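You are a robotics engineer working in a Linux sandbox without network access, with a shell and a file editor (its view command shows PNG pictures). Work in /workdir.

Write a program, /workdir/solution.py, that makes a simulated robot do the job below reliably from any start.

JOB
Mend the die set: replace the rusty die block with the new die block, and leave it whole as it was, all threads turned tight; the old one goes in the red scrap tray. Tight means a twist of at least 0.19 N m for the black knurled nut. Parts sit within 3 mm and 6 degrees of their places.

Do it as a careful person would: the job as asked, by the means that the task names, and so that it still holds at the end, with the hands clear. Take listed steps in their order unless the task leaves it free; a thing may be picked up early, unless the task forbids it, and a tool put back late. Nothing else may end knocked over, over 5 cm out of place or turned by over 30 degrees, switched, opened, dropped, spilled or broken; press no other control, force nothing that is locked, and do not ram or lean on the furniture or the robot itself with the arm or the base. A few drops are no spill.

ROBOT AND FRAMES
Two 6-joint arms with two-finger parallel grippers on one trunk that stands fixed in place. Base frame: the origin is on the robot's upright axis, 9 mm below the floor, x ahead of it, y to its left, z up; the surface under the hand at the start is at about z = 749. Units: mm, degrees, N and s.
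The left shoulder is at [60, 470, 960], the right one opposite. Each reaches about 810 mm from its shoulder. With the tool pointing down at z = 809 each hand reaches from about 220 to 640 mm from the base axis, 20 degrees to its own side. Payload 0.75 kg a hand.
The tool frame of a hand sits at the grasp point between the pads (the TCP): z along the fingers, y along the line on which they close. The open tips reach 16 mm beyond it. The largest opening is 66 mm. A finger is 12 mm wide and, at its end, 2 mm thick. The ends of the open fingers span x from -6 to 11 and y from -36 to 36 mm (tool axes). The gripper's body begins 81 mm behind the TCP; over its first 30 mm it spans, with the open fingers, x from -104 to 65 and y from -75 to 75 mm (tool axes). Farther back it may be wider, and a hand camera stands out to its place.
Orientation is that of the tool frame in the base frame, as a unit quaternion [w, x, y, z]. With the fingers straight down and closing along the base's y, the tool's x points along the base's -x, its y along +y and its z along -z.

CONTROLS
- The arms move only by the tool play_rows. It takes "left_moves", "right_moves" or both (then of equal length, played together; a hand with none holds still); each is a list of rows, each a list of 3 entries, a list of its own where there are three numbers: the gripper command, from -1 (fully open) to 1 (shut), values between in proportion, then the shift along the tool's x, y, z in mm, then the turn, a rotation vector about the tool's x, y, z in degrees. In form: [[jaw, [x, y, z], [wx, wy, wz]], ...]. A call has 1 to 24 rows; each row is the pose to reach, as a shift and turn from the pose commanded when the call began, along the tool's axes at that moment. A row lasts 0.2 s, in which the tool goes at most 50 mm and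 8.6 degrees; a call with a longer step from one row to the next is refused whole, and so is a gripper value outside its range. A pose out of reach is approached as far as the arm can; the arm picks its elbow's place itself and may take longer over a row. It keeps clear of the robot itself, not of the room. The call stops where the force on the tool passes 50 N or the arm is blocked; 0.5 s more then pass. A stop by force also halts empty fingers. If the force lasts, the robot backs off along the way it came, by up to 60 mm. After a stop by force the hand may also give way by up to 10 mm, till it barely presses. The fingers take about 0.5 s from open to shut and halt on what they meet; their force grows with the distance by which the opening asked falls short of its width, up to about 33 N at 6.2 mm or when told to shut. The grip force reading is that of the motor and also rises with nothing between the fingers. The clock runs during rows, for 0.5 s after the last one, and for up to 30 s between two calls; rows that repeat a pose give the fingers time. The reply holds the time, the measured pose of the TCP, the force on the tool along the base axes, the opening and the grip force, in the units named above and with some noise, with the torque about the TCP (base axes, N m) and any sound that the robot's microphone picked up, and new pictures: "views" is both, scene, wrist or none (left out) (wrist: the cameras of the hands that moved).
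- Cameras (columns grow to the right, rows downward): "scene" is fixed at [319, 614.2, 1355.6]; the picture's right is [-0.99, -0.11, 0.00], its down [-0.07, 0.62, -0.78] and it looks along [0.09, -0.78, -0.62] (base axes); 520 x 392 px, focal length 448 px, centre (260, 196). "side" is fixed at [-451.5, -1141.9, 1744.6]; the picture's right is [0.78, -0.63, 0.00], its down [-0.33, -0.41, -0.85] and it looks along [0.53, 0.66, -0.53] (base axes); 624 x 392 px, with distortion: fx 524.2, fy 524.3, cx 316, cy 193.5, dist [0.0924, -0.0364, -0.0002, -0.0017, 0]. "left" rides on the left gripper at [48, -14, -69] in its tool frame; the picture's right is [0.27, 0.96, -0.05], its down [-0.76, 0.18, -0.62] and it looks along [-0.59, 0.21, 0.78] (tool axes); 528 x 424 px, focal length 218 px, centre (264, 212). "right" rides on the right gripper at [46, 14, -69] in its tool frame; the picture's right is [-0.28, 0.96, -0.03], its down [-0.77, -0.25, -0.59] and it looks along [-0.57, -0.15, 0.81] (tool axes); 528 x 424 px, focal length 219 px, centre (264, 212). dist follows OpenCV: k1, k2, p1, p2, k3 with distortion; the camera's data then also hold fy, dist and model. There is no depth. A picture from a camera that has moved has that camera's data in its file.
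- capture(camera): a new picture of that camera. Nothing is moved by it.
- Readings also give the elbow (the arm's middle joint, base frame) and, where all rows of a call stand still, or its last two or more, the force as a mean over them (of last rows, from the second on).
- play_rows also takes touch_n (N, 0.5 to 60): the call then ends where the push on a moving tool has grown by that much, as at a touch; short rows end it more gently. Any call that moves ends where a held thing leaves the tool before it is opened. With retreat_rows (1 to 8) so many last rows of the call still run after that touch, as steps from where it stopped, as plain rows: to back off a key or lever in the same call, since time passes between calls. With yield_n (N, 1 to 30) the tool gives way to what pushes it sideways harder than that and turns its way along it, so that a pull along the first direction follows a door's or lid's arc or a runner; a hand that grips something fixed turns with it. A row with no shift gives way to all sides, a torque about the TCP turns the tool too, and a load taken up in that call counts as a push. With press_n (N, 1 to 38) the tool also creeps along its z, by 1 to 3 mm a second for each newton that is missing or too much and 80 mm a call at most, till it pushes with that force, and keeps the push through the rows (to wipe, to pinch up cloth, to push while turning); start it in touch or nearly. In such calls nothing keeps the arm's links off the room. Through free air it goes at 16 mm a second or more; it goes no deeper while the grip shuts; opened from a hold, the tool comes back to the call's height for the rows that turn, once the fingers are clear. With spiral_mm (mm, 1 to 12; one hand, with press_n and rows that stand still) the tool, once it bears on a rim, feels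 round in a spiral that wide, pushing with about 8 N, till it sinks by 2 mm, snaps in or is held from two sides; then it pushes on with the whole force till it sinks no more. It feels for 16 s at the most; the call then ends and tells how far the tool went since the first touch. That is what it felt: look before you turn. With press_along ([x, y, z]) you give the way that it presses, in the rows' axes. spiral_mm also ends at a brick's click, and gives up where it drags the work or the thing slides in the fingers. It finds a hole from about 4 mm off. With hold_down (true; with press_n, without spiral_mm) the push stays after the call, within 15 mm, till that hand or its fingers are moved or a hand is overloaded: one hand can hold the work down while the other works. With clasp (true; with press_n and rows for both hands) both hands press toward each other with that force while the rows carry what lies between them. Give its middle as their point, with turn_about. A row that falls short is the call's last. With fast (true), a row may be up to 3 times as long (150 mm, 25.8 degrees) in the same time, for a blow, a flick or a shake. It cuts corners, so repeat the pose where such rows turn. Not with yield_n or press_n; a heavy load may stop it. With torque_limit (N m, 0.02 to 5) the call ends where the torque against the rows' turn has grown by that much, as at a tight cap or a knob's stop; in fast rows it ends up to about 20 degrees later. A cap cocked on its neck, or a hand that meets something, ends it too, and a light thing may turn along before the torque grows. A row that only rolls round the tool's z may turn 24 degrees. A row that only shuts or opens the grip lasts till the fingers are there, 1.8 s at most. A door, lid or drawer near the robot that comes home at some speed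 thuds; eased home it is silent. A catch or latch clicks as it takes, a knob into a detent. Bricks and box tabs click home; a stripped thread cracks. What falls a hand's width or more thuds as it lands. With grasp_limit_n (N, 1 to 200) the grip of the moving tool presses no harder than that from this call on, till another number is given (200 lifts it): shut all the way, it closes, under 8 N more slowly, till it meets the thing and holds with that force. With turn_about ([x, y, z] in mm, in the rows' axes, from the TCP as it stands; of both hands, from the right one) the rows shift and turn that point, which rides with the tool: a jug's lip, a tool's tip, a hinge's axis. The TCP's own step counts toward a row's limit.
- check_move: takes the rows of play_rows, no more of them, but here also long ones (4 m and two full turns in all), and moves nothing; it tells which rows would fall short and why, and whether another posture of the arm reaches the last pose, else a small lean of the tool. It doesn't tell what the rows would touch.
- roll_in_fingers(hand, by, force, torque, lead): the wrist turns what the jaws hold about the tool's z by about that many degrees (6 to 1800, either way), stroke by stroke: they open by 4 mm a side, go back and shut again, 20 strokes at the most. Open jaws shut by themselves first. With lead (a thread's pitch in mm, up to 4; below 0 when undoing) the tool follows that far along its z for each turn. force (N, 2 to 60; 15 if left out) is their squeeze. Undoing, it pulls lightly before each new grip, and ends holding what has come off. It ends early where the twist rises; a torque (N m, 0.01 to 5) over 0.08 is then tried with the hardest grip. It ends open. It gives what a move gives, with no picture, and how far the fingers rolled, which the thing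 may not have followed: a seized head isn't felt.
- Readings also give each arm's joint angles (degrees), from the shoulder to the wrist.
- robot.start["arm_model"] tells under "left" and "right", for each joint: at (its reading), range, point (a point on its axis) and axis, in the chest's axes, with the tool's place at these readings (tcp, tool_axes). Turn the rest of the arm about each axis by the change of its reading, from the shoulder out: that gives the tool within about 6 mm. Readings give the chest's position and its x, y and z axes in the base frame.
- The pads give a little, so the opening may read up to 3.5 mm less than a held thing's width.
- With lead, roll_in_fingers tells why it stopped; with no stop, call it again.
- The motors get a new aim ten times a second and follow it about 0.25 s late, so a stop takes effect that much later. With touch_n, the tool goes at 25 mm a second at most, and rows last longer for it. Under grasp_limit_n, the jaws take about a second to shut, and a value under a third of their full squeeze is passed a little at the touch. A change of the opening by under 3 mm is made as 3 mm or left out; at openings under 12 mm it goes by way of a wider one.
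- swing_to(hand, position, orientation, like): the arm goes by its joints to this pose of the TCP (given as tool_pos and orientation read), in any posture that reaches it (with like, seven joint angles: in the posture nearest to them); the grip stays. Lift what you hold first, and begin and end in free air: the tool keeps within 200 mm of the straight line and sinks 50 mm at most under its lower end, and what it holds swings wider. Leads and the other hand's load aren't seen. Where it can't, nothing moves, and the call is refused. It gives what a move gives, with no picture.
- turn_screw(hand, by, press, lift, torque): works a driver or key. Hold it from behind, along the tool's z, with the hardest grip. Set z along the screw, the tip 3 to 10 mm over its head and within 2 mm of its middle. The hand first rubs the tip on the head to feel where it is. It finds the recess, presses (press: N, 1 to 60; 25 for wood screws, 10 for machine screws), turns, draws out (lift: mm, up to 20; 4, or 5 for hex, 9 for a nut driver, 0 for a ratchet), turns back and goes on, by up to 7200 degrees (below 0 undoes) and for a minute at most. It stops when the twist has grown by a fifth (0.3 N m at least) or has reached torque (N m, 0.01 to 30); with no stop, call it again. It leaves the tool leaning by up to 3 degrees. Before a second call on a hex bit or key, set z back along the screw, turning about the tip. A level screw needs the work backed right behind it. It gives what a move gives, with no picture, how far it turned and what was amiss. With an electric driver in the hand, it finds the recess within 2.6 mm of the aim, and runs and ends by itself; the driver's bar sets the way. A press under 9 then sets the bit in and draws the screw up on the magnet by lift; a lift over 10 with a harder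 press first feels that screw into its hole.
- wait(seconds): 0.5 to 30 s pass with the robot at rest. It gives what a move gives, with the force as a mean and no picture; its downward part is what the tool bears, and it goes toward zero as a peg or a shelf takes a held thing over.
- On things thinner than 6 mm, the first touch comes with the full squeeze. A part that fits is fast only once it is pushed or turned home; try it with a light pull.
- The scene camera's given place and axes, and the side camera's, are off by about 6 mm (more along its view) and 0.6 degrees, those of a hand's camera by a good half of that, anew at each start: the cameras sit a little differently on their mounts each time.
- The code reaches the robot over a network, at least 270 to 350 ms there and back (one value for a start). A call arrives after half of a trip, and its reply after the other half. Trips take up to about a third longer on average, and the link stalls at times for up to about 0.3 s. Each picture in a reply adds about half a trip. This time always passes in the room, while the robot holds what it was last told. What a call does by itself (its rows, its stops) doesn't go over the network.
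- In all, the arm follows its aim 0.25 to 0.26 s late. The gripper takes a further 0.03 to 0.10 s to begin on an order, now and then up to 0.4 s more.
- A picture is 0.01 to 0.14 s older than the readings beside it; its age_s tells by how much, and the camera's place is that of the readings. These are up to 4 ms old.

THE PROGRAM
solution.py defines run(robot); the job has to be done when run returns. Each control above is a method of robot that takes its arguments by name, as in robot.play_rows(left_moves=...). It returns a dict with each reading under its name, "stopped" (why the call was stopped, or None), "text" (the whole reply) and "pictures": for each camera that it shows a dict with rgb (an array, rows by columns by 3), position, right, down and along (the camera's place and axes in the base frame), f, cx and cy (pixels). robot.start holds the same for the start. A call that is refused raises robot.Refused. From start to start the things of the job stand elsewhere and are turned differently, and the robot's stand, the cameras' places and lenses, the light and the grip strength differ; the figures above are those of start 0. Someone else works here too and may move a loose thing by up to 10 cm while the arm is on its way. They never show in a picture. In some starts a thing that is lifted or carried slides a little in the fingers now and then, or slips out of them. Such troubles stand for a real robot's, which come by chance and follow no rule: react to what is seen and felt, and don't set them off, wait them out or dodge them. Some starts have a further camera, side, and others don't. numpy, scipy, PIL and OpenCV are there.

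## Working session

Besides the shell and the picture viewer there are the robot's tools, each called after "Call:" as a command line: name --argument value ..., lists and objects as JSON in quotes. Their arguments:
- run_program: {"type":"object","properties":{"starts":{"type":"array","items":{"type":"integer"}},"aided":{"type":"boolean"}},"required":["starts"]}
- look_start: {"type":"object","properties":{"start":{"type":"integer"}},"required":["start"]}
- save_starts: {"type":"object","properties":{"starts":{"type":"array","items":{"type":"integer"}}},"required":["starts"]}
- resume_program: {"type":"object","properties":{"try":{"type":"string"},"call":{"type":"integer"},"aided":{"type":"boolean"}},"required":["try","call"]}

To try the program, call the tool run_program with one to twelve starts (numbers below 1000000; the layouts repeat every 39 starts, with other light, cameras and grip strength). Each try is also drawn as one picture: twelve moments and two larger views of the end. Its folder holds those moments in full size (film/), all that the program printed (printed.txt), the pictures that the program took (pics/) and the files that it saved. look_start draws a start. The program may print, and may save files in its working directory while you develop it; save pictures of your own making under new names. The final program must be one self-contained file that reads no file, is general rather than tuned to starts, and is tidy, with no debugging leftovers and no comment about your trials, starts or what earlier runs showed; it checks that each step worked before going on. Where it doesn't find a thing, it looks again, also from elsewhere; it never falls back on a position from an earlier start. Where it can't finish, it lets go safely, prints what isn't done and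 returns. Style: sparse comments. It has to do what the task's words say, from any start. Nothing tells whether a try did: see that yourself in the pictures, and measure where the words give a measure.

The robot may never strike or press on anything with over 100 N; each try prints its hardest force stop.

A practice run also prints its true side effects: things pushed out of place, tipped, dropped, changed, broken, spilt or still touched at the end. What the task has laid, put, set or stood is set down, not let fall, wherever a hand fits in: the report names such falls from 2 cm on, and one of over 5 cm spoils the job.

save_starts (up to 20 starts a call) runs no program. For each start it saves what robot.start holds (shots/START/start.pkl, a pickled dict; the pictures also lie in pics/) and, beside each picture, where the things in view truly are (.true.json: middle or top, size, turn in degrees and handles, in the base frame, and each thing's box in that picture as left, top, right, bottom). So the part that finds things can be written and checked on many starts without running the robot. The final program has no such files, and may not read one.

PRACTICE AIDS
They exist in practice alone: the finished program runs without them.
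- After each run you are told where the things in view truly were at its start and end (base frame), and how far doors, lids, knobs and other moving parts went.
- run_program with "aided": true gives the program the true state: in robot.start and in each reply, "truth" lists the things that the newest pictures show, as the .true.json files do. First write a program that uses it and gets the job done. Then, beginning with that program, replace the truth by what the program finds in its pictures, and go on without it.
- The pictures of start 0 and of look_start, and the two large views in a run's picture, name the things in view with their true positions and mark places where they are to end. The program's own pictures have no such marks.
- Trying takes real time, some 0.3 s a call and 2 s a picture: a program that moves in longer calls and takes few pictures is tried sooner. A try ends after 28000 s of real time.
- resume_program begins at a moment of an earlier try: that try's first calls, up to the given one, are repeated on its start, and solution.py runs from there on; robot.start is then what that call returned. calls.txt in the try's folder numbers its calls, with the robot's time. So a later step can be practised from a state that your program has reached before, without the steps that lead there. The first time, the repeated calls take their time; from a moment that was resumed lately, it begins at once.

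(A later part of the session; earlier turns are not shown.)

```bash
cd /workdir && cat dev/p1*.py dev/p2*.py dev/p4*.py
```

```text
"""Replace the rusty die block of a die set, guided by the wrist cameras."""
from collections import Counter
from contextlib import suppress

import cv2
import numpy as np
from numpy.linalg import inv, norm
from scipy.spatial.transform import Rotation

UP = np.array([0.0, 0.0, 1.0])
CROSS_EDGE = 4  # edges along a part's length have lower numbers


# ---------------------------------------------------------------- geometry

def rot(vector):
    return cv2.Rodrigues(np.radians(np.asarray(vector, float)))[0]


def rot_y(angle):
    return rot([0, angle, 0])


def rot_z(angle):
    return rot([0, 0, angle])


def rotvec(R):
    return Rotation.from_matrix(R[:3, :3]).as_rotvec(degrees=True)


def frame(p=(0, 0, 0), R=None):
    T = np.eye(4)
    T[:3, 3] = p
    if R is not None:
        T[:3, :3] = R[:3, :3]
    return T


def nudge(T, d):
    """T shifted by d[:3] and turned about its own origin by d[3:]."""
    return frame(T[:3, 3] + d[:3], rot(d[3:]) @ T[:3, :3])


def shifted(T, d):
    return frame(T[:3, 3] + d, T)


def apply(T, points):
    return np.asarray(points, float) @ T[:3, :3].T + T[:3, 3]


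def difference(A, B):
    return np.r_[A[:3, 3] - B[:3, 3], rotvec(A[:3, :3] @ B[:3, :3].T)]


def unit(v):
    return v / np.maximum(norm(v, axis=-1, keepdims=True), 1e-9)


def heading(v):
    return np.degrees(np.arctan2(v[1], v[0]))


def wrap(angle, period=360):
    return (angle + period / 2) % period - period / 2


class Box:
    def __init__(self, length, width, z0, z1, y=0.0):
        self.lo = np.array([-length / 2, y - width / 2, z0])
        self.hi = np.array([length / 2, y + width / 2, z1])

    def hit(self, eye, rays):
        a, b = (self.lo - eye) / rays, (self.hi - eye) / rays
        near, far = np.minimum(a, b).max(1), np.maximum(a, b).min(1)
        return np.where((near < far) & (far > 0), near, np.inf)

    def edges(self, eye, top_only):
        """Points on the outline as seen from eye, their tangents, a point within, and their edges' numbers."""
        facing = np.array([eye < self.lo, eye > self.hi])
        middle = (self.lo + self.hi) / 2
        if top_only:
            facing &= np.array([[0, 0, 0], [0, 0, 1]], bool)
            middle[2] = self.hi[2]
        ends = np.array([self.lo, self.hi])
        points, tangents, numbers = [np.zeros((0, 3))], [np.zeros((0, 3))], []
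        for a, b, c in ((0, 1, 2), (1, 2, 0), (2, 0, 1)):
            length = self.hi[a] - self.lo[a]
            count = int(max(length / 4, min(length / 2, 10)))
            for i, j in ((0, 0), (0, 1), (1, 0), (1, 1)):
                if facing[i, b] != facing[j, c]:
                    p = np.zeros((count, 3))
                    p[:, a] = np.linspace(self.lo[a] + 2.5, self.hi[a] - 2.5, count)
                    p[:, b], p[:, c] = ends[i, b], ends[j, c]
                    points.append(p)
                    tangents.append(np.tile(np.eye(3)[a], (count, 1)))
                    numbers += [CROSS_EDGE * a + 2 * i + j] * count
        return np.vstack(points), np.vstack(tangents), middle, np.array(numbers, int)


class Cylinder:
    def __init__(self, diameter, z0, z1, x=0.0):
        self.r, self.z0, self.z1 = diameter / 2, z0, z1
        self.foot = np.array([x, 0.0, 0.0])

    def hit(self, eye, rays):
        o = eye - self.foot
        a, b = (rays[:, :2] ** 2).sum(1), rays[:, :2] @ o[:2]
        square = b * b - a * (o[:2] @ o[:2] - self.r ** 2)
        root = np.sqrt(np.maximum(square, 0))
        u, v = (self.z0 - o[2]) / rays[:, 2], (self.z1 - o[2]) / rays[:, 2]
        near = np.maximum((-b - root) / a, np.minimum(u, v))
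        far = np.minimum((-b + root) / a, np.maximum(u, v))
        return np.where((square > 0) & (near < far) & (far > 0), near, np.inf)

    def edges(self, eye, top_only):
        o = eye - self.foot
        angles = np.linspace(0, 2 * np.pi, int(12 + 2 * self.r), endpoint=False)
        out = np.c_[np.cos(angles), np.sin(angles), 0 * angles]
        if top_only:
            out = out[:len(out) * int(o[2] > self.z1)]
            top = self.foot + self.z1 * UP
            return top + self.r * out, np.cross(UP, out), top, np.full(len(out), CROSS_EDGE)
        points, tangents = [], []
        for z, cap_seen in ((self.z0, o[2] < self.z0), (self.z1, o[2] > self.z1)):
            rim = out[(out @ o > self.r) != cap_seen]
            points.append(self.r * rim + z * UP)
            tangents.append(np.cross(UP, rim))
        if norm(o[:2]) > 1.5 * self.r:
            heights = np.arange(self.z0 + 1, self.z1 - 0.5, 2.0)
            half = np.degrees(np.arccos(self.r / norm(o[:2])))
            for side in (-half, half):
                points.append(self.r * rot_z(heading(o) + side)[:, 0] + np.outer(heights, UP))
                tangents.append(np.tile(UP, (len(heights), 1)))
        points, middle = self.foot + np.vstack(points), self.foot + (self.z0 + self.z1) / 2 * UP
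        return points, np.vstack(tangents), middle, np.full(len(points), CROSS_EDGE)


# ---------------------------------------------------------------- the parts

# Nominal sizes in mm; the common scale of all parts is measured.
STUDS = (-54.0, 54.0)
PINS = (-108.0, 0.0, 108.0)
SOLE_TOP, STUD_TOP = 10.0, 56.2
BLOCK_HEIGHT, RETAINER_HEIGHT, NUT_HEIGHT = 15.0, 9.0, 15.0
RETAINER_SEAT = 41.8
NUT_SEAT = RETAINER_SEAT + RETAINER_HEIGHT
PIN_HEAD, PIN_SHANK = 16.0, 14.0

# Mixes of red, green and blue in which a face outshines its surroundings.
DARK = (0.0, -0.7, -0.3)
BLUE = (-0.5, 0.0, 1.0)
STEEL = (0.0, 0.0, 1.0)
RUST = ((1.0, -1.4, 0.0), (0.15, 0.5, -0.65))
BRASS = ((0.0, 1.0, -1.2), (0.0, 0.0, -0.7))
LABEL = (0.5, 0.5, 0.0)
RED = (1.0, -1.0, 0.0)

# Least and greatest ratios of red to green and of blue to green.
GREYS = ((0.65, 0.82), (1.25, 1.35))
BLUES = ((0.0, 1.2), (0.9, 9.0))
BROWNS = ((1.3, 0.2), (2.8, 0.95))
YELLOWS = ((0.9, 0.0), (1.6, 0.7))
REDS = ((1.7, 0.3), (99.0, 9.0))


class Outline:
    """The edges of a solid; each may show some mm off its place, the more where shadows adjoin it."""

    def __init__(self, solid, tones, top_only=False, hole=False, off=0.12):
        self.solid, self.top_only, self.hole, self.off = solid, top_only or hole, hole, off
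        self.tones = np.float32(tones).reshape(-1, 3).T * (-1 if hole else 1)


class Part:
    """A rigid thing, placed relative to the table, another part or a hand."""

    def __init__(self, name, size, colours, solids, outlines, turns=(0,)):
        self.name, self.size, self.colours = name, np.array(size, float), np.array(colours)
        self.solids, self.outlines, self.turns = solids, outlines, turns
        self.round = size[0] == size[1]
        self.parent = self.origin = None


def holes(places, diameter, z, tone):
    return [Outline(Cylinder(diameter, z, z, x), tone, hole=True) for x in places]


def stud_tips():
    return [Outline(Cylinder(5.8, RETAINER_HEIGHT, STUD_TOP - RETAINER_SEAT - 0.6, x), (1, 0, 0)) for x in STUDS]


def make_sole():
    plate = Box(283.4, 71.8, 0, SOLE_TOP)
    label = Box(84.5, 12.6, SOLE_TOP, SOLE_TOP + 0.3, y=-24.8)
    studs = [Cylinder(10.6, SOLE_TOP, RETAINER_SEAT, x) for x in STUDS]
    tips = [Cylinder(6, RETAINER_SEAT, STUD_TOP, x) for x in STUDS]
    return Part("die set", (284, 72, SOLE_TOP), GREYS, [plate] + studs + tips,
                [Outline(plate, [DARK, STEEL], top_only=True, off=0.5), Outline(label, LABEL, top_only=True)],
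                turns=(0, 180))


def make_block(name, colours, tone, top_only):
    bar = Box(236, 22, 0, BLOCK_HEIGHT)
    bright = np.maximum(tone, 0)
    bores = holes(STUDS, 11.5, BLOCK_HEIGHT, bright) + holes(PINS, 6.8, BLOCK_HEIGHT, bright)
    return Part(name, (236, 22, BLOCK_HEIGHT), colours, [bar], [Outline(bar, tone, top_only)] + bores)


def make_retainer():
    bar = Box(244, 22.3, 0, RETAINER_HEIGHT)
    return Part("retainer", (244, 22, RETAINER_HEIGHT), BLUES, [bar],
                [Outline(bar, BLUE, top_only=True)] + holes(STUDS, 6.6, RETAINER_HEIGHT, STEEL))


def make_nut():
    body = Cylinder(25.7, 3, NUT_HEIGHT)
    return Part("nut", (26, 26, NUT_HEIGHT), GREYS, [body],
                [Outline(body, DARK, off=0.2)] + holes([0], 6.2, NUT_HEIGHT, (0.4, 0.4, 0.4)))


def make_pin():
    head, shank = Cylinder(12.2, 0.2, PIN_HEAD + 0.5), Cylinder(6.2, -PIN_SHANK, 0)
    return Part("punch pin", (13, 13, PIN_HEAD), YELLOWS, [head, shank], [Outline(head, BRASS, off=0.2)])


def make_tray():
    shell = Box(290, 130, 0, 35)
    return Part("scrap tray", (290, 130, 35), REDS, [], [Outline(shell, RED, off=0.5)])


# ---------------------------------------------------------------- the arms

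UPPER_ARM = np.array([59.55, 0.0, 300.0])
FOREARM, WRIST_TO_TCP, FULL_GAP = 300.0, 199.8, 66.0
JOINT_LOW = np.array([-170, -100, 16, -100, 8, -166])
JOINT_HIGH = np.array([170, 66.5, 172, 100, 120, 166])
SHOULDER, WRIST = np.eye(6)[1], np.array([0, 0, 0, 1, 1, 1])
SLACK = np.array([0.6, 0.6, 0.8, 0.25, 0.25, 0.15])
OWN_SAG = np.array([0.0, 0.45, 0.0, 0.0, 0.1, 0.0])
SHOULDER_STIFFNESS = 3000.0  # N mm a degree
LIFTING_REACH = 495.0  # not far beyond it the shoulder is too weak to raise a die block


def leverage(wrist, tool):
    """The reach of an upright tool that loads the shoulder as much as these level distances do."""
    return 0.57 * wrist + 0.43 * tool


class Failure(Exception):
    pass


class Dropped(Failure):
    pass


class Hand:
    """One arm. Poses are true ones; joint angles are those read, mirrored for the left arm."""

    def __init__(self, robot, name, world):
        self.robot, self.name, self.world = robot, name, world
        start = robot.start
        self.shoulder = np.array(start["arm_model"][name]["point"][1]) + np.round(start["chest position"])
        self.errors = [(name, "offsets"), (name, "slack")]
        world.belief.reset(self.errors[0], [1.3, 0.9, 1.0, 3.0, 1.5, 2.5])
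        world.belief.reset(self.errors[1], SLACK)
        self.read(start)
        self.command = self.forward(self.joints)
        self.opening = FULL_GAP
        self.load = None
        self.seen_from = self.joints
        # A moving joint comes to rest at command + sag - band * direction.
        self.sag = OWN_SAG.copy()
        self.band = np.array([0.18, 1.15, 0.5, 0.12, 0.3, 0.27])
        self.doubt = np.tile(np.diag([0.3, 0.15]) ** 2, (6, 1, 1))
        self.cast = np.ones(3)
        self.given_mount = inv(self.command) @ View(start["pictures"][name], self).given
        self.mount, self.mount_fits = self.given_mount, []
        self.cast = self.view(start["pictures"][name]).cast()

    @property
    def holds_bar(self):
        return self.load is not None and not self.load.round

    def bear(self, load):
        self.load = load
        self.sag = OWN_SAG + np.array([0, 0.075, 0.035, 0, 0, 0]) * (load.size[2] if self.holds_bar else 0)
        self.doubt[1:5, 0, 0] += [0.2, 0.1, 0.04, 0.08] if self.holds_bar else 0.02

    def forward(self, q):
        upper = rot_z(q[0]) @ rot_y(q[1])
        fore = upper @ rot_y(q[2])
        tool = fore @ rot_z(q[3]) @ rot_y(q[4]) @ rot_z(q[5])
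        return frame(self.shoulder + upper @ UPPER_ARM + FOREARM * fore[:, 2] + WRIST_TO_TCP * tool[:, 2], tool)

    def inverse(self, T):
        wrist = T[:3, 3] - WRIST_TO_TCP * T[:3, 2] - self.shoulder
        upper, crook = norm(UPPER_ARM), np.arctan2(UPPER_ARM[0], UPPER_ARM[2])
        bend = np.arccos(np.clip((wrist @ wrist - upper ** 2 - FOREARM ** 2) / (2 * upper * FOREARM), -1, 1))
        lean = np.arctan2(norm(wrist[:2]), wrist[2]) - np.arctan2(FOREARM * np.sin(bend), upper + FOREARM * np.cos(bend))
        arm = [heading(wrist), np.degrees(lean - crook), np.degrees(bend + crook)]
        R = (rot_z(arm[0]) @ rot_y(arm[1] + arm[2])).T @ T[:3, :3]
        return np.array(arm + [heading(R[:, 2]), np.degrees(np.arccos(np.clip(R[2, 2], -1, 1))),
                               heading([-R[2, 0], R[2, 1]])])

    def pose(self, joints=None):
        belief = self.world.belief
        q = self.joints if joints is None else joints
        return nudge(self.forward(q + belief[self.errors[0]]), belief[self.errors[1]])

    def solve(self, T):
        belief = self.world.belief
        return self.inverse(nudge(T, -belief[self.errors[1]])) - belief[self.errors[0]]

    def margin(self, T):
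        """Degrees left to the nearest joint limit at this pose; the elbow is to stay well bent."""
        q = self.solve(T)
        return min((q - JOINT_LOW).min(), (JOINT_HIGH - q).min(), (q[2] - 38) / 2)

    def overreach(self, T):
        reaches = norm((apply(T, [-WRIST_TO_TCP * UP, 0 * UP]) - self.shoulder)[:, :2], axis=1)
        return max(leverage(*reaches) - LIFTING_REACH, 0)

    def read(self, reply):
        w, x, y, z = reply[self.name + "_orientation"]
        self.joints = self.inverse(frame(reply[self.name + "_tool_pos"], Rotation.from_quat([x, y, z, w]).as_matrix()))
        self.gap = reply[self.name + "_finger_gap"]
        self.force = np.array(reply[self.name + "_ft_force"])
        self.moment = np.array(reply[self.name + "_moment"])
        self.reply = reply

    def view(self, picture=None):
        view = View(picture or self.robot.capture(camera=self.name)["pictures"][self.name], self)
        view.joints = self.joints = self.inverse(view.given @ inv(self.given_mount))
        view.gap = self.gap
        if self.gap > FULL_GAP - 2 and len(self.mount_fits) < 8:
            error, share = fit_mount(view, self.given_mount)
            if share > 0.6:
                self.mount_fits.append(error)
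                self.mount = nudge(self.given_mount, np.median(self.mount_fits, 0))
        view.mask_fingers(self.mount)
        return self.attend(view)

    def attend(self, view):
        """Forget as much of the arm's slack as its posture has changed since the last picture used."""
        keep = np.exp(-0.02 - norm((view.joints - self.seen_from) * [1, 1, 1, 1, 1, 0.3]) / 40)
        self.world.belief.loosen(self.errors[1], SLACK * np.sqrt(1 - keep ** 2), keep)
        self.seen_from = view.joints
        return view

    def play(self, commands, fast=False):
        """Send joint commands as rows, with rows between where a step would be too long; False if stopped."""
        poses, last = [], self.command
        for q in commands:
            goal = self.forward(q)
            d = difference(goal, last)
            count = int(max(norm(d[:3]) / 48, norm(d[3:]) / (25 if fast else 8.3))) + 1
            poses += [nudge(last, d * (i + 1) / count) for i in range(count)]
            last = goal
        jaw = float(np.clip(1 - 2 * self.opening / FULL_GAP, -1, 1))
        for first in range(0, len(poses), 24):
            steps = [inv(self.command) @ T for T in poses[first:first + 24]]
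            rows = [[jaw, T[:3, 3].round(4).tolist(), rotvec(T).round(5).tolist()] for T in steps]
            self.read(self.robot.play_rows(**{self.name + "_moves": rows}, fast=fast))
            self.command = poses[first + len(steps) - 1]
            if self.reply["stopped"]:
                self.command = self.forward(self.joints - OWN_SAG)
                self.bear(self.load)
                self.doubt[:, 0, 0] += 0.5
                DEBUG("STOP", S.calls, self.reply["stopped"][:90], self.force, self.moment)
            if self.load is not None and self.gap < 0.4 * self.load.size[1]:
                raise Dropped(f"the {self.load.name} slipped out of the fingers")
            if self.reply["stopped"]:
                return False
        return True

    def follow(self, path, rest=1, push=0.0, learn=True, fast=False):
        """Lead the joints along a path, ahead of it by what friction holds back."""
        before, at, way, commands = self.joints, self.joints, np.zeros(6), []
        for q in np.clip(path, JOINT_LOW, JOINT_HIGH):
            moving = abs(q - at) > 0.04
            way = np.where(moving, np.sign(q - at), way)
            at = np.where(moving, q, at)
            commands.append(at + way * self.band - self.sag + push)
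        done = self.play(commands + commands[-1:] * rest, fast)
        if done and learn:
            self.learn(way, abs(self.joints - before), self.joints - at)
        return done

    def learn(self, way, moved, miss):
        """Improve sag and band by how the joints missed their aims; a free hand's excess sag is a mistaken command."""
        self.doubt[:, 0, 0] += (norm(moved[:3]) / (70 if self.holds_bar else 200)) ** 2
        for j in range(6):
            stalled = way[j] * SHOULDER[j] < 0 and self.holds_bar and self.overreach(self.pose()) > 15
            if (way[j] or moved[j] > 0.3) and not stalled:
                h = np.array([1, -way[j]])
                self.doubt[j] += np.diag([0.04 + 0.4 * max(abs(miss[j]) - 0.5, 0), 0.01]) ** 2
                gain = self.doubt[j] @ h / (h @ self.doubt[j] @ h + (0.25 if moved[j] < 0.1 else 0.15) ** 2)
                self.doubt[j] -= np.outer(gain, h @ self.doubt[j])
                self.sag[j] += gain[0] * miss[j]
                self.band[j] += gain[1] * miss[j]
        if not self.holds_bar:
            self.command = self.forward(self.inverse(self.command) + self.sag - OWN_SAG)
            self.sag = OWN_SAG.copy()

    def line(self, goal, speed):
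        """Joint angles along a straight way; a bar in the fingers stays level as it swivels."""
        start, change = self.pose(), self.solve(goal) - self.joints
        way, turn = goal[:3, 3] - start[:3, 3], goal[:3, :3] @ start[:3, :3].T
        swivel = change[0] - change[5]
        swivel += wrap(heading([turn[0, 0] + turn[1, 1], turn[1, 0] - turn[0, 1]]) - swivel)
        lean = rotvec(rot_z(-swivel) @ turn)
        count = int(max(norm(way) / (0.2 * speed), abs(change[3:]).max() / 8)) + 1
        path = []
        for t in np.arange(1, count + 1) / count:
            even = self.joints + t * change
            turned = rot_z(t * swivel) @ rot(t * lean) @ start[:3, :3] if self.holds_bar else self.pose(even)
            path.append(even + wrap(self.solve(frame(start[:3, 3] + t * way, turned)) - even))
        return path

    def move(self, goal, speed=150, learn=True):
        return self.follow(self.line(goal, speed), learn=learn)

    def correction(self, goal, point):
        """Changes of the shoulder and wrist joints that bring a point of the tool to its place at the goal."""
        tip = frame(point)
        here = self.pose() @ tip
        J = np.stack([difference(self.pose(self.joints + 0.01 * e) @ tip, here) / 0.01 for e in np.eye(6)], 1)
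        rows, columns, change = [0, 1, 2, 5], [1, 3, 4, 5], np.zeros(6)
        change[columns] = np.linalg.solve(J[np.ix_(rows, columns)], difference(goal @ tip, here)[rows])
        return change

    def aim(self, goal, point=TIP_Z * UP, tolerance=0.09):
        """Set the wrist, which sticks least, so that the shoulder alone would take the point to the goal."""
        for _ in range(5):
            change = self.correction(goal, point) * WRIST
            if (abs(change[3:]) < tolerance * np.array([1, 1, 2.5])).all():
                break
            self.follow([self.joints + change])

    def roll(self, angle, pivot, step=22, push=0.0):
        """Turn the last joint to this angle while the wrist keeps a point of the tool in its place."""
        def offset(q):
            return (apply(self.forward(q), pivot) - apply(self.forward(self.joints), pivot))[:2]

        J = np.stack([offset(self.joints + 0.01 * e) / 0.01 for e in np.eye(6)[3:5]], 1)
        path = np.linspace(self.joints, np.r_[self.joints[:5], angle], int(abs(angle - self.joints[5]) / step) + 2)[1:]
        for q in path:
            q[3:5] -= np.linalg.solve(J, offset(q))
        return self.follow(path, rest=0, push=push, learn=self.opening > 0, fast=True)

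    def bearing(self, force):
        """Joint offsets with which the shoulder bears down with this force (pulls up, below 0)."""
        lever = norm(self.pose()[:2, 3] - self.shoulder[:2])
        return SHOULDER * (force * lever / SHOULDER_STIFFNESS + np.sign(force) * self.band[1])

    def relax(self):
        self.follow([self.joints], rest=0, learn=False)

    def grip(self, opening):
        self.opening = opening
        for _ in range(3):
            if self.play([self.inverse(self.command)] * 3) and self.gap > opening - 4:
                return
        raise Failure("the fingers do not move as told")
```

```bash
cd /workdir && cat dev/p3*.py
```

```text
# ---------------------------------------------------------------- seeing

TIP_Z = 16.0
FINGER_HULLS = (
    [[-1, 0, 16], [9, 0, 16], [9, 2, 16], [-1, 2, 16], [20, 26, -40], [20, 5, -40], [-25, 6, -50], [-22, 30, -50]],
    [[x, y, z] for x, z in ((18, -30), (27, -42), (27, -54), (15, -66), (-25, -66), (-25, -50)) for y in (3, 36)],
)


def finger_outline(gap, camera_side):
    """Points on the fingers' silhouettes in the tool frame, their tangents, and points within."""
    points, tangents, within = [], [], []
    for side in (-1, 1):
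        near = side * camera_side > 0
        front, back = np.array([9.0, gap / 2, TIP_Z]), np.array([-0.7, gap / 2, TIP_Z])
        lines = ((front + [0, 0.57 if near else -0.42, 0], [0.2, 0.435 if near else 0.45, -1], 1.4, 28),
                 (back - [0, 0.25 if near else 0.42, 0], [-0.374, 0.105, -1] if near else [-0.36, 0.1, -1], 2, 40),
                 (back, [1, 0, 0], 1.9, 7.8))
        mirror = np.array([1, side, 1])
        for start, along, first, last in lines:
            for t in np.linspace(first, last, 16):
                points.append((start + t * np.array(along)) * mirror)
                tangents.append(along * mirror)
                within.append([2, side * (gap / 2 + 5), -5])
    return np.array(points), np.array(tangents, float), np.array(within)


class View:
    """A picture, with the readings of the hand that took it."""

    def __init__(self, picture, hand):
        self.rgb = picture["rgb"]
        self.image = cv2.GaussianBlur(np.float32(self.rgb / hand.cast), (0, 0), 0.7)
        self.f = picture["f"]
        self.centre = np.array([picture["cx"], picture["cy"]]) - 0.5
        self.given = frame(picture["position"], np.array([picture[a] for a in ("right", "down", "along")]).T)
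        self.hand, self.joints, self.gap = hand, hand.joints, hand.gap
        self.covered = np.zeros(self.rgb.shape[:2], np.uint8)

    def pixels(self, points):
        return points[..., :2] / np.maximum(points[..., 2:], 3.0) * self.f + self.centre

    def rays(self, pixels):
        return np.c_[(pixels - self.centre) / self.f, np.ones(len(pixels))]

    def mask_fingers(self, mount):
        self.covered[:] = 0
        for side in (-1, 1):
            for hull in FINGER_HULLS:
                corners = (np.array(hull) + [0, self.gap / 2, 0]) * [1, side, 1]
                outline = cv2.convexHull(self.pixels(apply(inv(mount), corners)).round().astype(np.int32))
                cv2.fillConvexPoly(self.covered, outline, 1)
        self.covered = cv2.dilate(self.covered, np.ones((5, 5), np.uint8))

    def cast(self):
        """The camera's colour cast, from the slightly warm grey of the fingers."""
        colours = self.image[cv2.erode(self.covered, np.ones((25, 25))) > 0]
        colours = colours[colours.sum(1) > np.median(colours.sum(1))]
        return np.median(colours / colours[:, 1:2], 0) * [1, 1, 1.1]

    def shows(self, pixels):
        height, width = self.covered.shape
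        ok = ((pixels > 3) & (pixels < [width - 4, height - 4])).all(1)
        at = pixels[ok].round().astype(int)
        ok[ok] = self.covered[at[:, 1], at[:, 0]] == 0
        return ok

    def outward(self, T, points, tangents, within):
        """Pixels of outline points and the outline's outward normals there."""
        at = self.pixels(apply(T, points))
        along = unit(self.pixels(apply(T, points + 0.01 * tangents)) - at)
        normals = np.c_[-along[:, 1], along[:, 0]]
        inward = self.pixels(apply(T, points + 0.01 * (within - points))) - at
        return at, normals * -np.sign((normals * inward).sum(1))[:, None]

    def steps(self, at, normals, tones, reach, ceiling=None):
        """Offset along each normal at which one of the tones falls most sharply, and by how much."""
        reach = np.broadcast_to(reach, len(at))[:, None]
        offsets = np.arange(-np.ceil(reach.max()) - 1, np.ceil(reach.max()) + 1.01, 0.5)
        along = np.c_[-normals[:, 1], normals[:, 0]]
        profile = 0
        for side in (-1, 0, 1):
            grid = ((at + side * along)[:, None] + offsets[:, None] * normals[:, None]).astype(np.float32)
            profile = profile + cv2.remap(self.image, grid, None, cv2.INTER_LINEAR,
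                                          borderMode=cv2.BORDER_REPLICATE) @ tones / 3
        if ceiling:
            profile = np.maximum(profile, -ceiling)
        hidden = cv2.remap(self.covered, grid, None, cv2.INTER_NEAREST)[:, 1:-1]
        fall, offsets = (profile[:, :-2] - profile[:, 2:]).max(2), offsets[1:-1]
        peak = np.zeros(fall.shape, bool)
        peak[:, 1:-1] = (fall[:, 1:-1] >= fall[:, :-2]) & (fall[:, 1:-1] > fall[:, 2:])
        merit = fall * (1 - 0.5 * (offsets / reach) ** 2) * (peak & (abs(offsets) <= reach) & (hidden == 0))
        rows, best = np.arange(len(at)), merit[:, 1:-1].argmax(1) + 1
        a, b, c = fall[rows, best - 1], fall[rows, best], fall[rows, best + 1]
        fine = 0.25 * np.clip((c - a) / np.maximum(2 * b - a - c, 1e-3), -1, 1)
        return offsets[best] + fine, b * (merit[rows, best] > 0)


class Belief:
    """Joint Gaussian estimate of named groups of numbers."""

    def __init__(self):
        self.x, self.P, self.slots = np.zeros(0), np.zeros((0, 0)), {}

    def __getitem__(self, key):
        return self.x[self.slots[key]]

    def reset(self, key, spread, value=0.0):
        if key not in self.slots:
            self.slots[key] = len(self.x) + np.arange(len(spread))
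            self.x, self.P = np.pad(self.x, (0, len(spread))), np.pad(self.P, (0, len(spread)))
        i = self.slots[key]
        self.x[i] = value
        self.P[i, :] = self.P[:, i] = 0
        self.P[i, i] = np.square(spread)

    def spread(self, key):
        return np.sqrt(self.P.diagonal()[self.slots[key]])

    def loosen(self, key, spread, keep=1.0):
        i = self.slots[key]
        self.x[i] *= keep
        self.P[i, :] *= keep
        self.P[:, i] *= keep
        self.P[i, i] += np.square(spread)

    def observe(self, key, which, misses, spread):
        """Take in that some of a group's numbers are truly greater by these misses."""
        i = self.slots[key][which]
        gain = self.P[:, i] @ inv(self.P[np.ix_(i, i)] + np.diag(np.square(spread)))
        self.x += gain @ misses
        self.P -= gain @ self.P[i]

    def jacobian(self, function, indices):
        base, columns = function(), []
        for i in indices:
            self.x[i] += 1e-4
            columns.append((function() - base) / 1e-4)
            self.x[i] -= 1e-4
        return base, np.stack(columns, -1)

    def snapshot(self):
        return self.x.copy(), self.P.copy()

    def restore(self, snapshot):
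        self.x, self.P = snapshot[0].copy(), snapshot[1].copy()


def robust_step(J, miss, width, bias, edges, weight, pull):
    """The step that best explains the misses, and its covariance; stray points and whole stray edges count little."""
    _, first, edges = np.unique(edges, return_index=True, return_inverse=True)
    n, found = len(pull), np.isfinite(miss)
    J, miss = np.c_[J, np.eye(len(first))[edges]], np.where(found, miss, 0)
    step = np.zeros(J.shape[1])
    for tolerance in (5, 3, 2, 1.5, 1.5):
        w = found / (1 + ((miss - J @ step) / width / tolerance) ** 2) / width ** 2 / 3
        information = J.T * w @ J
        information[:n, :n] += weight
        information[n:, n:] += np.diag(1 / (bias[first] ** 2 + (step[n:] / tolerance) ** 2))
        step = np.linalg.solve(information, J.T * w @ miss + np.r_[weight @ pull, np.zeros(len(first))])
    return step[:n], inv(information)[:n, :n]


class World:
    """Where the parts and the hands truly are, kept up by fitting outlines to pictures."""

    def __init__(self):
        self.belief = Belief()
        self.belief.reset("scale", [0.05], 1.0)
        self.belief.reset("table", [12.0], 745.0)
        self.parts = []

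    @property
    def scale(self):
        return self.belief["scale"][0]

    @property
    def table(self):
        return self.belief["table"][0]

    def pose(self, part, view=None):
        if part is None:
            return frame(self.table * UP)
        if not isinstance(part, Part):
            return part.pose(view.joints if view is not None and view.hand is part else None)
        local = nudge(part.origin, self.belief[part])
        if isinstance(part.parent, Part):
            local[:3, 3] *= self.scale
        return self.pose(part.parent, view) @ local

    def point(self, part, local):
        return apply(self.pose(part), self.scale * np.asarray(local, float))

    def put(self, part, parent, origin, spread):
        """Place a part anew; an origin on another part is in nominal mm."""
        part.parent, part.origin = parent, origin
        self.belief.reset(part, spread)
        if part not in self.parts:
            self.parts.append(part)

    def snapshot(self):
        return self.belief.snapshot(), {part: (part.parent, part.origin) for part in self.parts}

    def restore(self, snapshot):
        self.belief.restore(snapshot[0])
        for part, (parent, origin) in snapshot[1].items():
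            part.parent, part.origin = parent, origin

    def hand_over(self, part, parent, spread):
        self.put(part, parent, inv(self.pose(parent)) @ self.pose(part), spread)

    def seat(self, part, x, z):
        """The pose of a seat on the long axis of a part."""
        return frame(self.point(part, [x, 0, z]), self.pose(part))

    def camera(self, view):
        return view.hand.pose(view.joints) @ view.hand.mount

    def to_camera(self, view, part):
        return inv(self.camera(view)) @ self.pose(part, view) @ np.diag([self.scale] * 3 + [1])

    def unknowns(self, view, part):
        keys = ["scale", "table"] + view.hand.errors
        while isinstance(part, Part):
            keys.append(part)
            part = part.parent
        keys += part.errors if part else []
        return np.unique(np.concatenate([self.belief.slots[key] for key in keys]))

    def visible(self, view, part, transforms):
        """Yields each outline of the part with its unhidden points and their pixels, normals and edges."""
        T = transforms[part]
        for outline in part.outlines:
            points, tangents, within, edges = outline.solid.edges(inv(T)[:3, 3], outline.top_only)
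            at, normals = view.outward(T, points, tangents, within)
            depth = apply(T, points)[:, 2]
            ok = view.shows(at) & (depth > 25)
            points, at, normals, edges, depth = points[ok], at[ok], normals[ok], edges[ok], depth[ok]
            rays = view.rays(np.vstack([at - 1.5 * normals, at + 1.5 * normals]))
            nearest = np.full(len(rays), np.inf)
            for other, S in transforms.items() if len(at) else ():
                back = inv(S)
                for solid in other.solids:
                    if solid is not outline.solid and not (other is part and outline.hole):
                        nearest = np.minimum(nearest, solid.hit(back[:3, 3], rays @ back[:3, :3].T + 1e-12))
            ok = nearest.reshape(2, -1).min(0) > 0.98 * depth
            if ok.any():
                yield outline, points[ok], at[ok], normals[ok], edges[ok]

    def measure(self, view, parts, used, spread, shrink, farthest):
        """Yields, outline by outline, the edge offsets found and how they depend on the used unknowns."""
        transforms = {part: self.to_camera(view, part) for part in self.parts}
        for part in parts:
            own = self.unknowns(view, part)
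            outlines = list(self.visible(view, part, transforms))
            if outlines:
                T, dT = self.belief.jacobian(lambda: self.to_camera(view, part), own)
            for outline, points, at, normals, edges in outlines:
                seen = apply(T, points)
                zoom = view.f / seen[:, 2]
                slope = np.c_[normals, -(normals * seen[:, :2]).sum(1) / seen[:, 2]] * zoom[:, None]
                J = np.zeros((len(at), len(used)))
                J[:, np.searchsorted(used, own)] = np.einsum(
                    "ni,ijk,nj->nk", slope, dT[:3], np.c_[points, np.ones(len(at))], optimize=True)
                doubt = np.minimum(2.5 * np.sqrt((J @ spread * J).sum(1)), farthest * zoom)
                bias = np.hypot(0.15, outline.off * zoom)
                reach = np.maximum(1.5 + 2 * bias, shrink * np.minimum(doubt, 24))
                offset, strength = view.steps(at, normals, outline.tones, reach)
                yield (part, at), J, np.where(strength > 2.5, offset, np.inf), reach, bias, edges

    def fit(self, view, parts, farthest=25):
        """Update the belief from the parts' outlines; gives how well each part matched."""
        belief = self.belief
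        prior, P = belief.snapshot()
        used = np.unique(np.concatenate([self.unknowns(view, part) for part in parts]))
        spread = P[np.ix_(used, used)]
        weight, found = inv(spread), {part: Match() for part in parts}
        for shrink in (1, 0.6, 0.3, 0.15, 0, 0):
            measured = list(zip(*self.measure(view, parts, used, spread, shrink, farthest)))
            if not measured:
                belief.restore((prior, P))
                return found
            J, miss, reach, bias = map(np.concatenate, measured[1:5])
            edges = np.concatenate([16 * i + numbers for i, numbers in enumerate(measured[5])])
            step, narrowed = robust_step(J, miss, np.maximum(0.35, reach / 7), bias, edges,
                                         weight, (prior - belief.x)[used])
            belief.x[used] += step
        good = np.split(abs(miss - J @ step) < 0.45 + 2.2 * bias, np.cumsum([len(m) for m in measured[2]]))
        for (part, at), numbers, ok in zip(measured[0], measured[5], good):
            found[part].add(ok, numbers >= CROSS_EDGE)
            found[part].marks.append((at, ok))  # DEV
        gain = P[:, used] @ weight
        belief.x = prior + gain @ (belief.x - prior)[used]
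        P = P - gain @ (spread - narrowed) @ gain.T
        belief.P = (P + P.T) / 2
        return found

    def riders(self, part):
        """The part and all that sits on it."""
        return [part] + [rider for child in self.parts if child.parent is part for rider in self.riders(child)]

    def from_above(self, view, corner, shape, cell, height):
        """The picture laid onto a level plane, rows along x and columns along y, and where it is valid."""
        cells = np.indices(shape).reshape(2, -1).T
        points = apply(inv(self.camera(view)), np.c_[corner + cell * cells, np.full(len(cells), self.table + height)])
        pixels = view.pixels(points)
        valid = view.shows(pixels) & (points[:, 2] > 20)
        image = cv2.remap(view.image, np.float32(pixels).reshape(*shape, 2), None, cv2.INTER_LINEAR)
        return image, valid.reshape(shape)

    def candidates(self, view, part, around, radius, rest):
        """Level poses, resting at this height, at which the part and the top bar on it would explain edges."""
        cell = min(2.5, part.size[1] / 9)
        inner = int(radius / cell)
        half = inner + int(0.65 * part.size[0] / cell) + 4
        around, marks = np.asarray(around, float), []
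        bars = sorted((rider.origin[2, 3], rider) for rider in self.riders(part)[1:] if not rider.round)
        for foot, piece in [(0, part)] + bars[-1:]:
            image, valid = self.from_above(view, around - cell * half, (2 * half, 2 * half), cell,
                                           rest + self.scale * (foot + piece.size[2]))
            valid = cv2.erode(np.float32(valid), np.ones((5, 5)))
            for outline in piece.outlines:
                slopes = np.array(np.gradient(cv2.GaussianBlur(image @ outline.tones[:, 0], (0, 0), 1.0)))
                field = -slopes * valid / (np.hypot(*slopes) + 4)
                points, tangents, within, _ = outline.solid.edges(1e4 * UP, True)
                normals = np.cross(tangents, UP)
                normals *= np.sign((normals * (points - within)).sum(1))[:, None]
                marks += [(point, normal, (*field, valid)) for point, normal in zip(points, normals)]
        points, normals, fields = zip(*marks)
        best, yaws = np.full((2 * inner, 2 * inner), -1.0), np.zeros((2 * inner, 2 * inner))
        for size in self.scale * np.array((0.9, 1, 1.1) if self.belief.spread("scale")[0] > 0.02 else (1,)):
            for yaw in [0] if part.round else np.arange(0, 360, 2.0):
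                agreement = seen = 0
                starts = (size / cell * np.array(points) @ rot_z(yaw).T).round().astype(int) + half - inner
                for (i, j, _), (x, y, _), field in zip(starts, (normals @ rot_z(yaw).T).tolist(), fields):
                    window = np.s_[i:i + 2 * inner, j:j + 2 * inner]
                    agreement += x * field[0][window] + y * field[1][window]
                    seen += field[2][window]
                score = agreement / (seen + 0.5 * len(points))
                yaws[score > best] = yaw
                best = np.maximum(best, score)
        for _ in range(8):
            peak = np.unravel_index(best.argmax(), best.shape)
            if best[peak] > 0.12:
                yield frame([*(around + cell * (np.array(peak) - inner)), rest], rot_z(yaws[peak]))
            cv2.circle(best, (int(peak[1]), int(peak[0])), int(0.12 * part.size[0] / cell) + 4, -1, -1)

    def has_colour(self, view, part):
        """Whether a fair share of the part's top face has the part's colour."""
        grid = np.array([[x, y, 1] for x in np.linspace(-0.25, 0.25, 12) for y in (-0.32, 0.32)]) * part.size
        pixels = view.pixels(apply(self.to_camera(view, part), grid * [1 if part.round else 1.8, 1, 1]))
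        columns, rows = pixels[view.shows(pixels)].round().astype(int).T
        colours = view.image[rows, columns] + 2
        ratios = colours[:, ::2] / colours[:, 1:2]
        return ((ratios > part.colours[0]) & (ratios < part.colours[1])).all(1).sum() > 0.25 * len(rows)

    def is_twin(self, part):
        """Whether the part is taken to be where another of its kind is."""
        return any(norm(difference(self.pose(part), self.pose(other))[:2]) < 24
                   for other in self.parts if other.name == part.name and other is not part)

    def find(self, view, part, poses, share):
        """Fit a loose part, with all on it, from each of these poses; the belief changes only if one is borne out."""
        before = best = self.snapshot()
        most = 0
        for pose in [pose @ frame(R=rot_z(turn)) for pose in poses for turn in part.turns]:
            self.restore(before)
            self.put(part, None, pose, [20, 20, 8, 7, 5, 4] if pose[2, 3] else [20, 20, 0.1, 0.1, 0.1, 4])
            if self.has_colour(view, part) and not self.is_twin(part):
                found = self.fit(view, self.riders(part), 14)
                matches = [match for rider, match in found.items() if rider is part or not rider.round]
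                merit = sum(match.good - share * match.seen for match in matches) - 0.05 * part.size[0]
                if merit > most and sum(match.cross_good - 0.3 * match.cross_seen for match in matches) > 8:
                    DEBUG("cand", part.name, pose[:2, 3].round(), round(heading(pose[:, 0])), [f'{m.good}/{m.seen} x{m.cross_good}/{m.cross_seen}' for m in found.values()][:2], round(merit))
                    most, best = merit, self.snapshot()
        self.restore(best)
        return most > 0


class Match:
    """How much of a part's expected outline a picture bears out: all of it, and what runs across its length."""

    def __init__(self):
        self.seen = self.good = self.cross_seen = self.cross_good = 0
        self.marks = []  # DEV

    def add(self, good, across):
        self.seen, self.good = self.seen + len(good), self.good + good.sum()
        self.cross_seen, self.cross_good = self.cross_seen + across.sum(), self.cross_good + good[across].sum()


def fit_mount(view, given):
    """The camera's true place on the hand, from the open fingers; also the share of them matched."""
    points, tangents, within = finger_outline(view.gap, given[1, 3])
    spread = np.array([2.5, 2.5, 3.5, 0.25, 0.25, 0.25])
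    error = np.zeros(6)

    def project(e):
        return view.pixels(apply(inv(nudge(given, e)), points))

    for reach in (28, 20, 12, 6, 3, 2, 2):
        at, normals = view.outward(inv(nudge(given, error)), points, tangents, within)
        offset, strength = view.steps(at, normals, np.float32([[-0.3], [-0.55], [-0.15]]), reach, 75 if reach > 3 else None)
        ok = (strength > 6) & view.shows(at)
        J = np.stack([((project(error + 1e-3 * e) - at) * normals).sum(1) / 1e-3 for e in np.eye(6)], 1)
        width, step = max(0.3, reach / 10), np.zeros(6)
        for tolerance in (5, 3, 1.5, 1.5):
            w = ok / (1 + ((offset - J @ step) / width / tolerance) ** 2) / width ** 2 / 3
            step = np.linalg.solve(J.T * w @ J + np.diag(spread ** -2), J.T * w @ offset - error / spread ** 2)
        error += step
    good = ok & (abs(offset - J @ step) < 0.6)
    return error, good.reshape(6, -1).mean(1).min()
```

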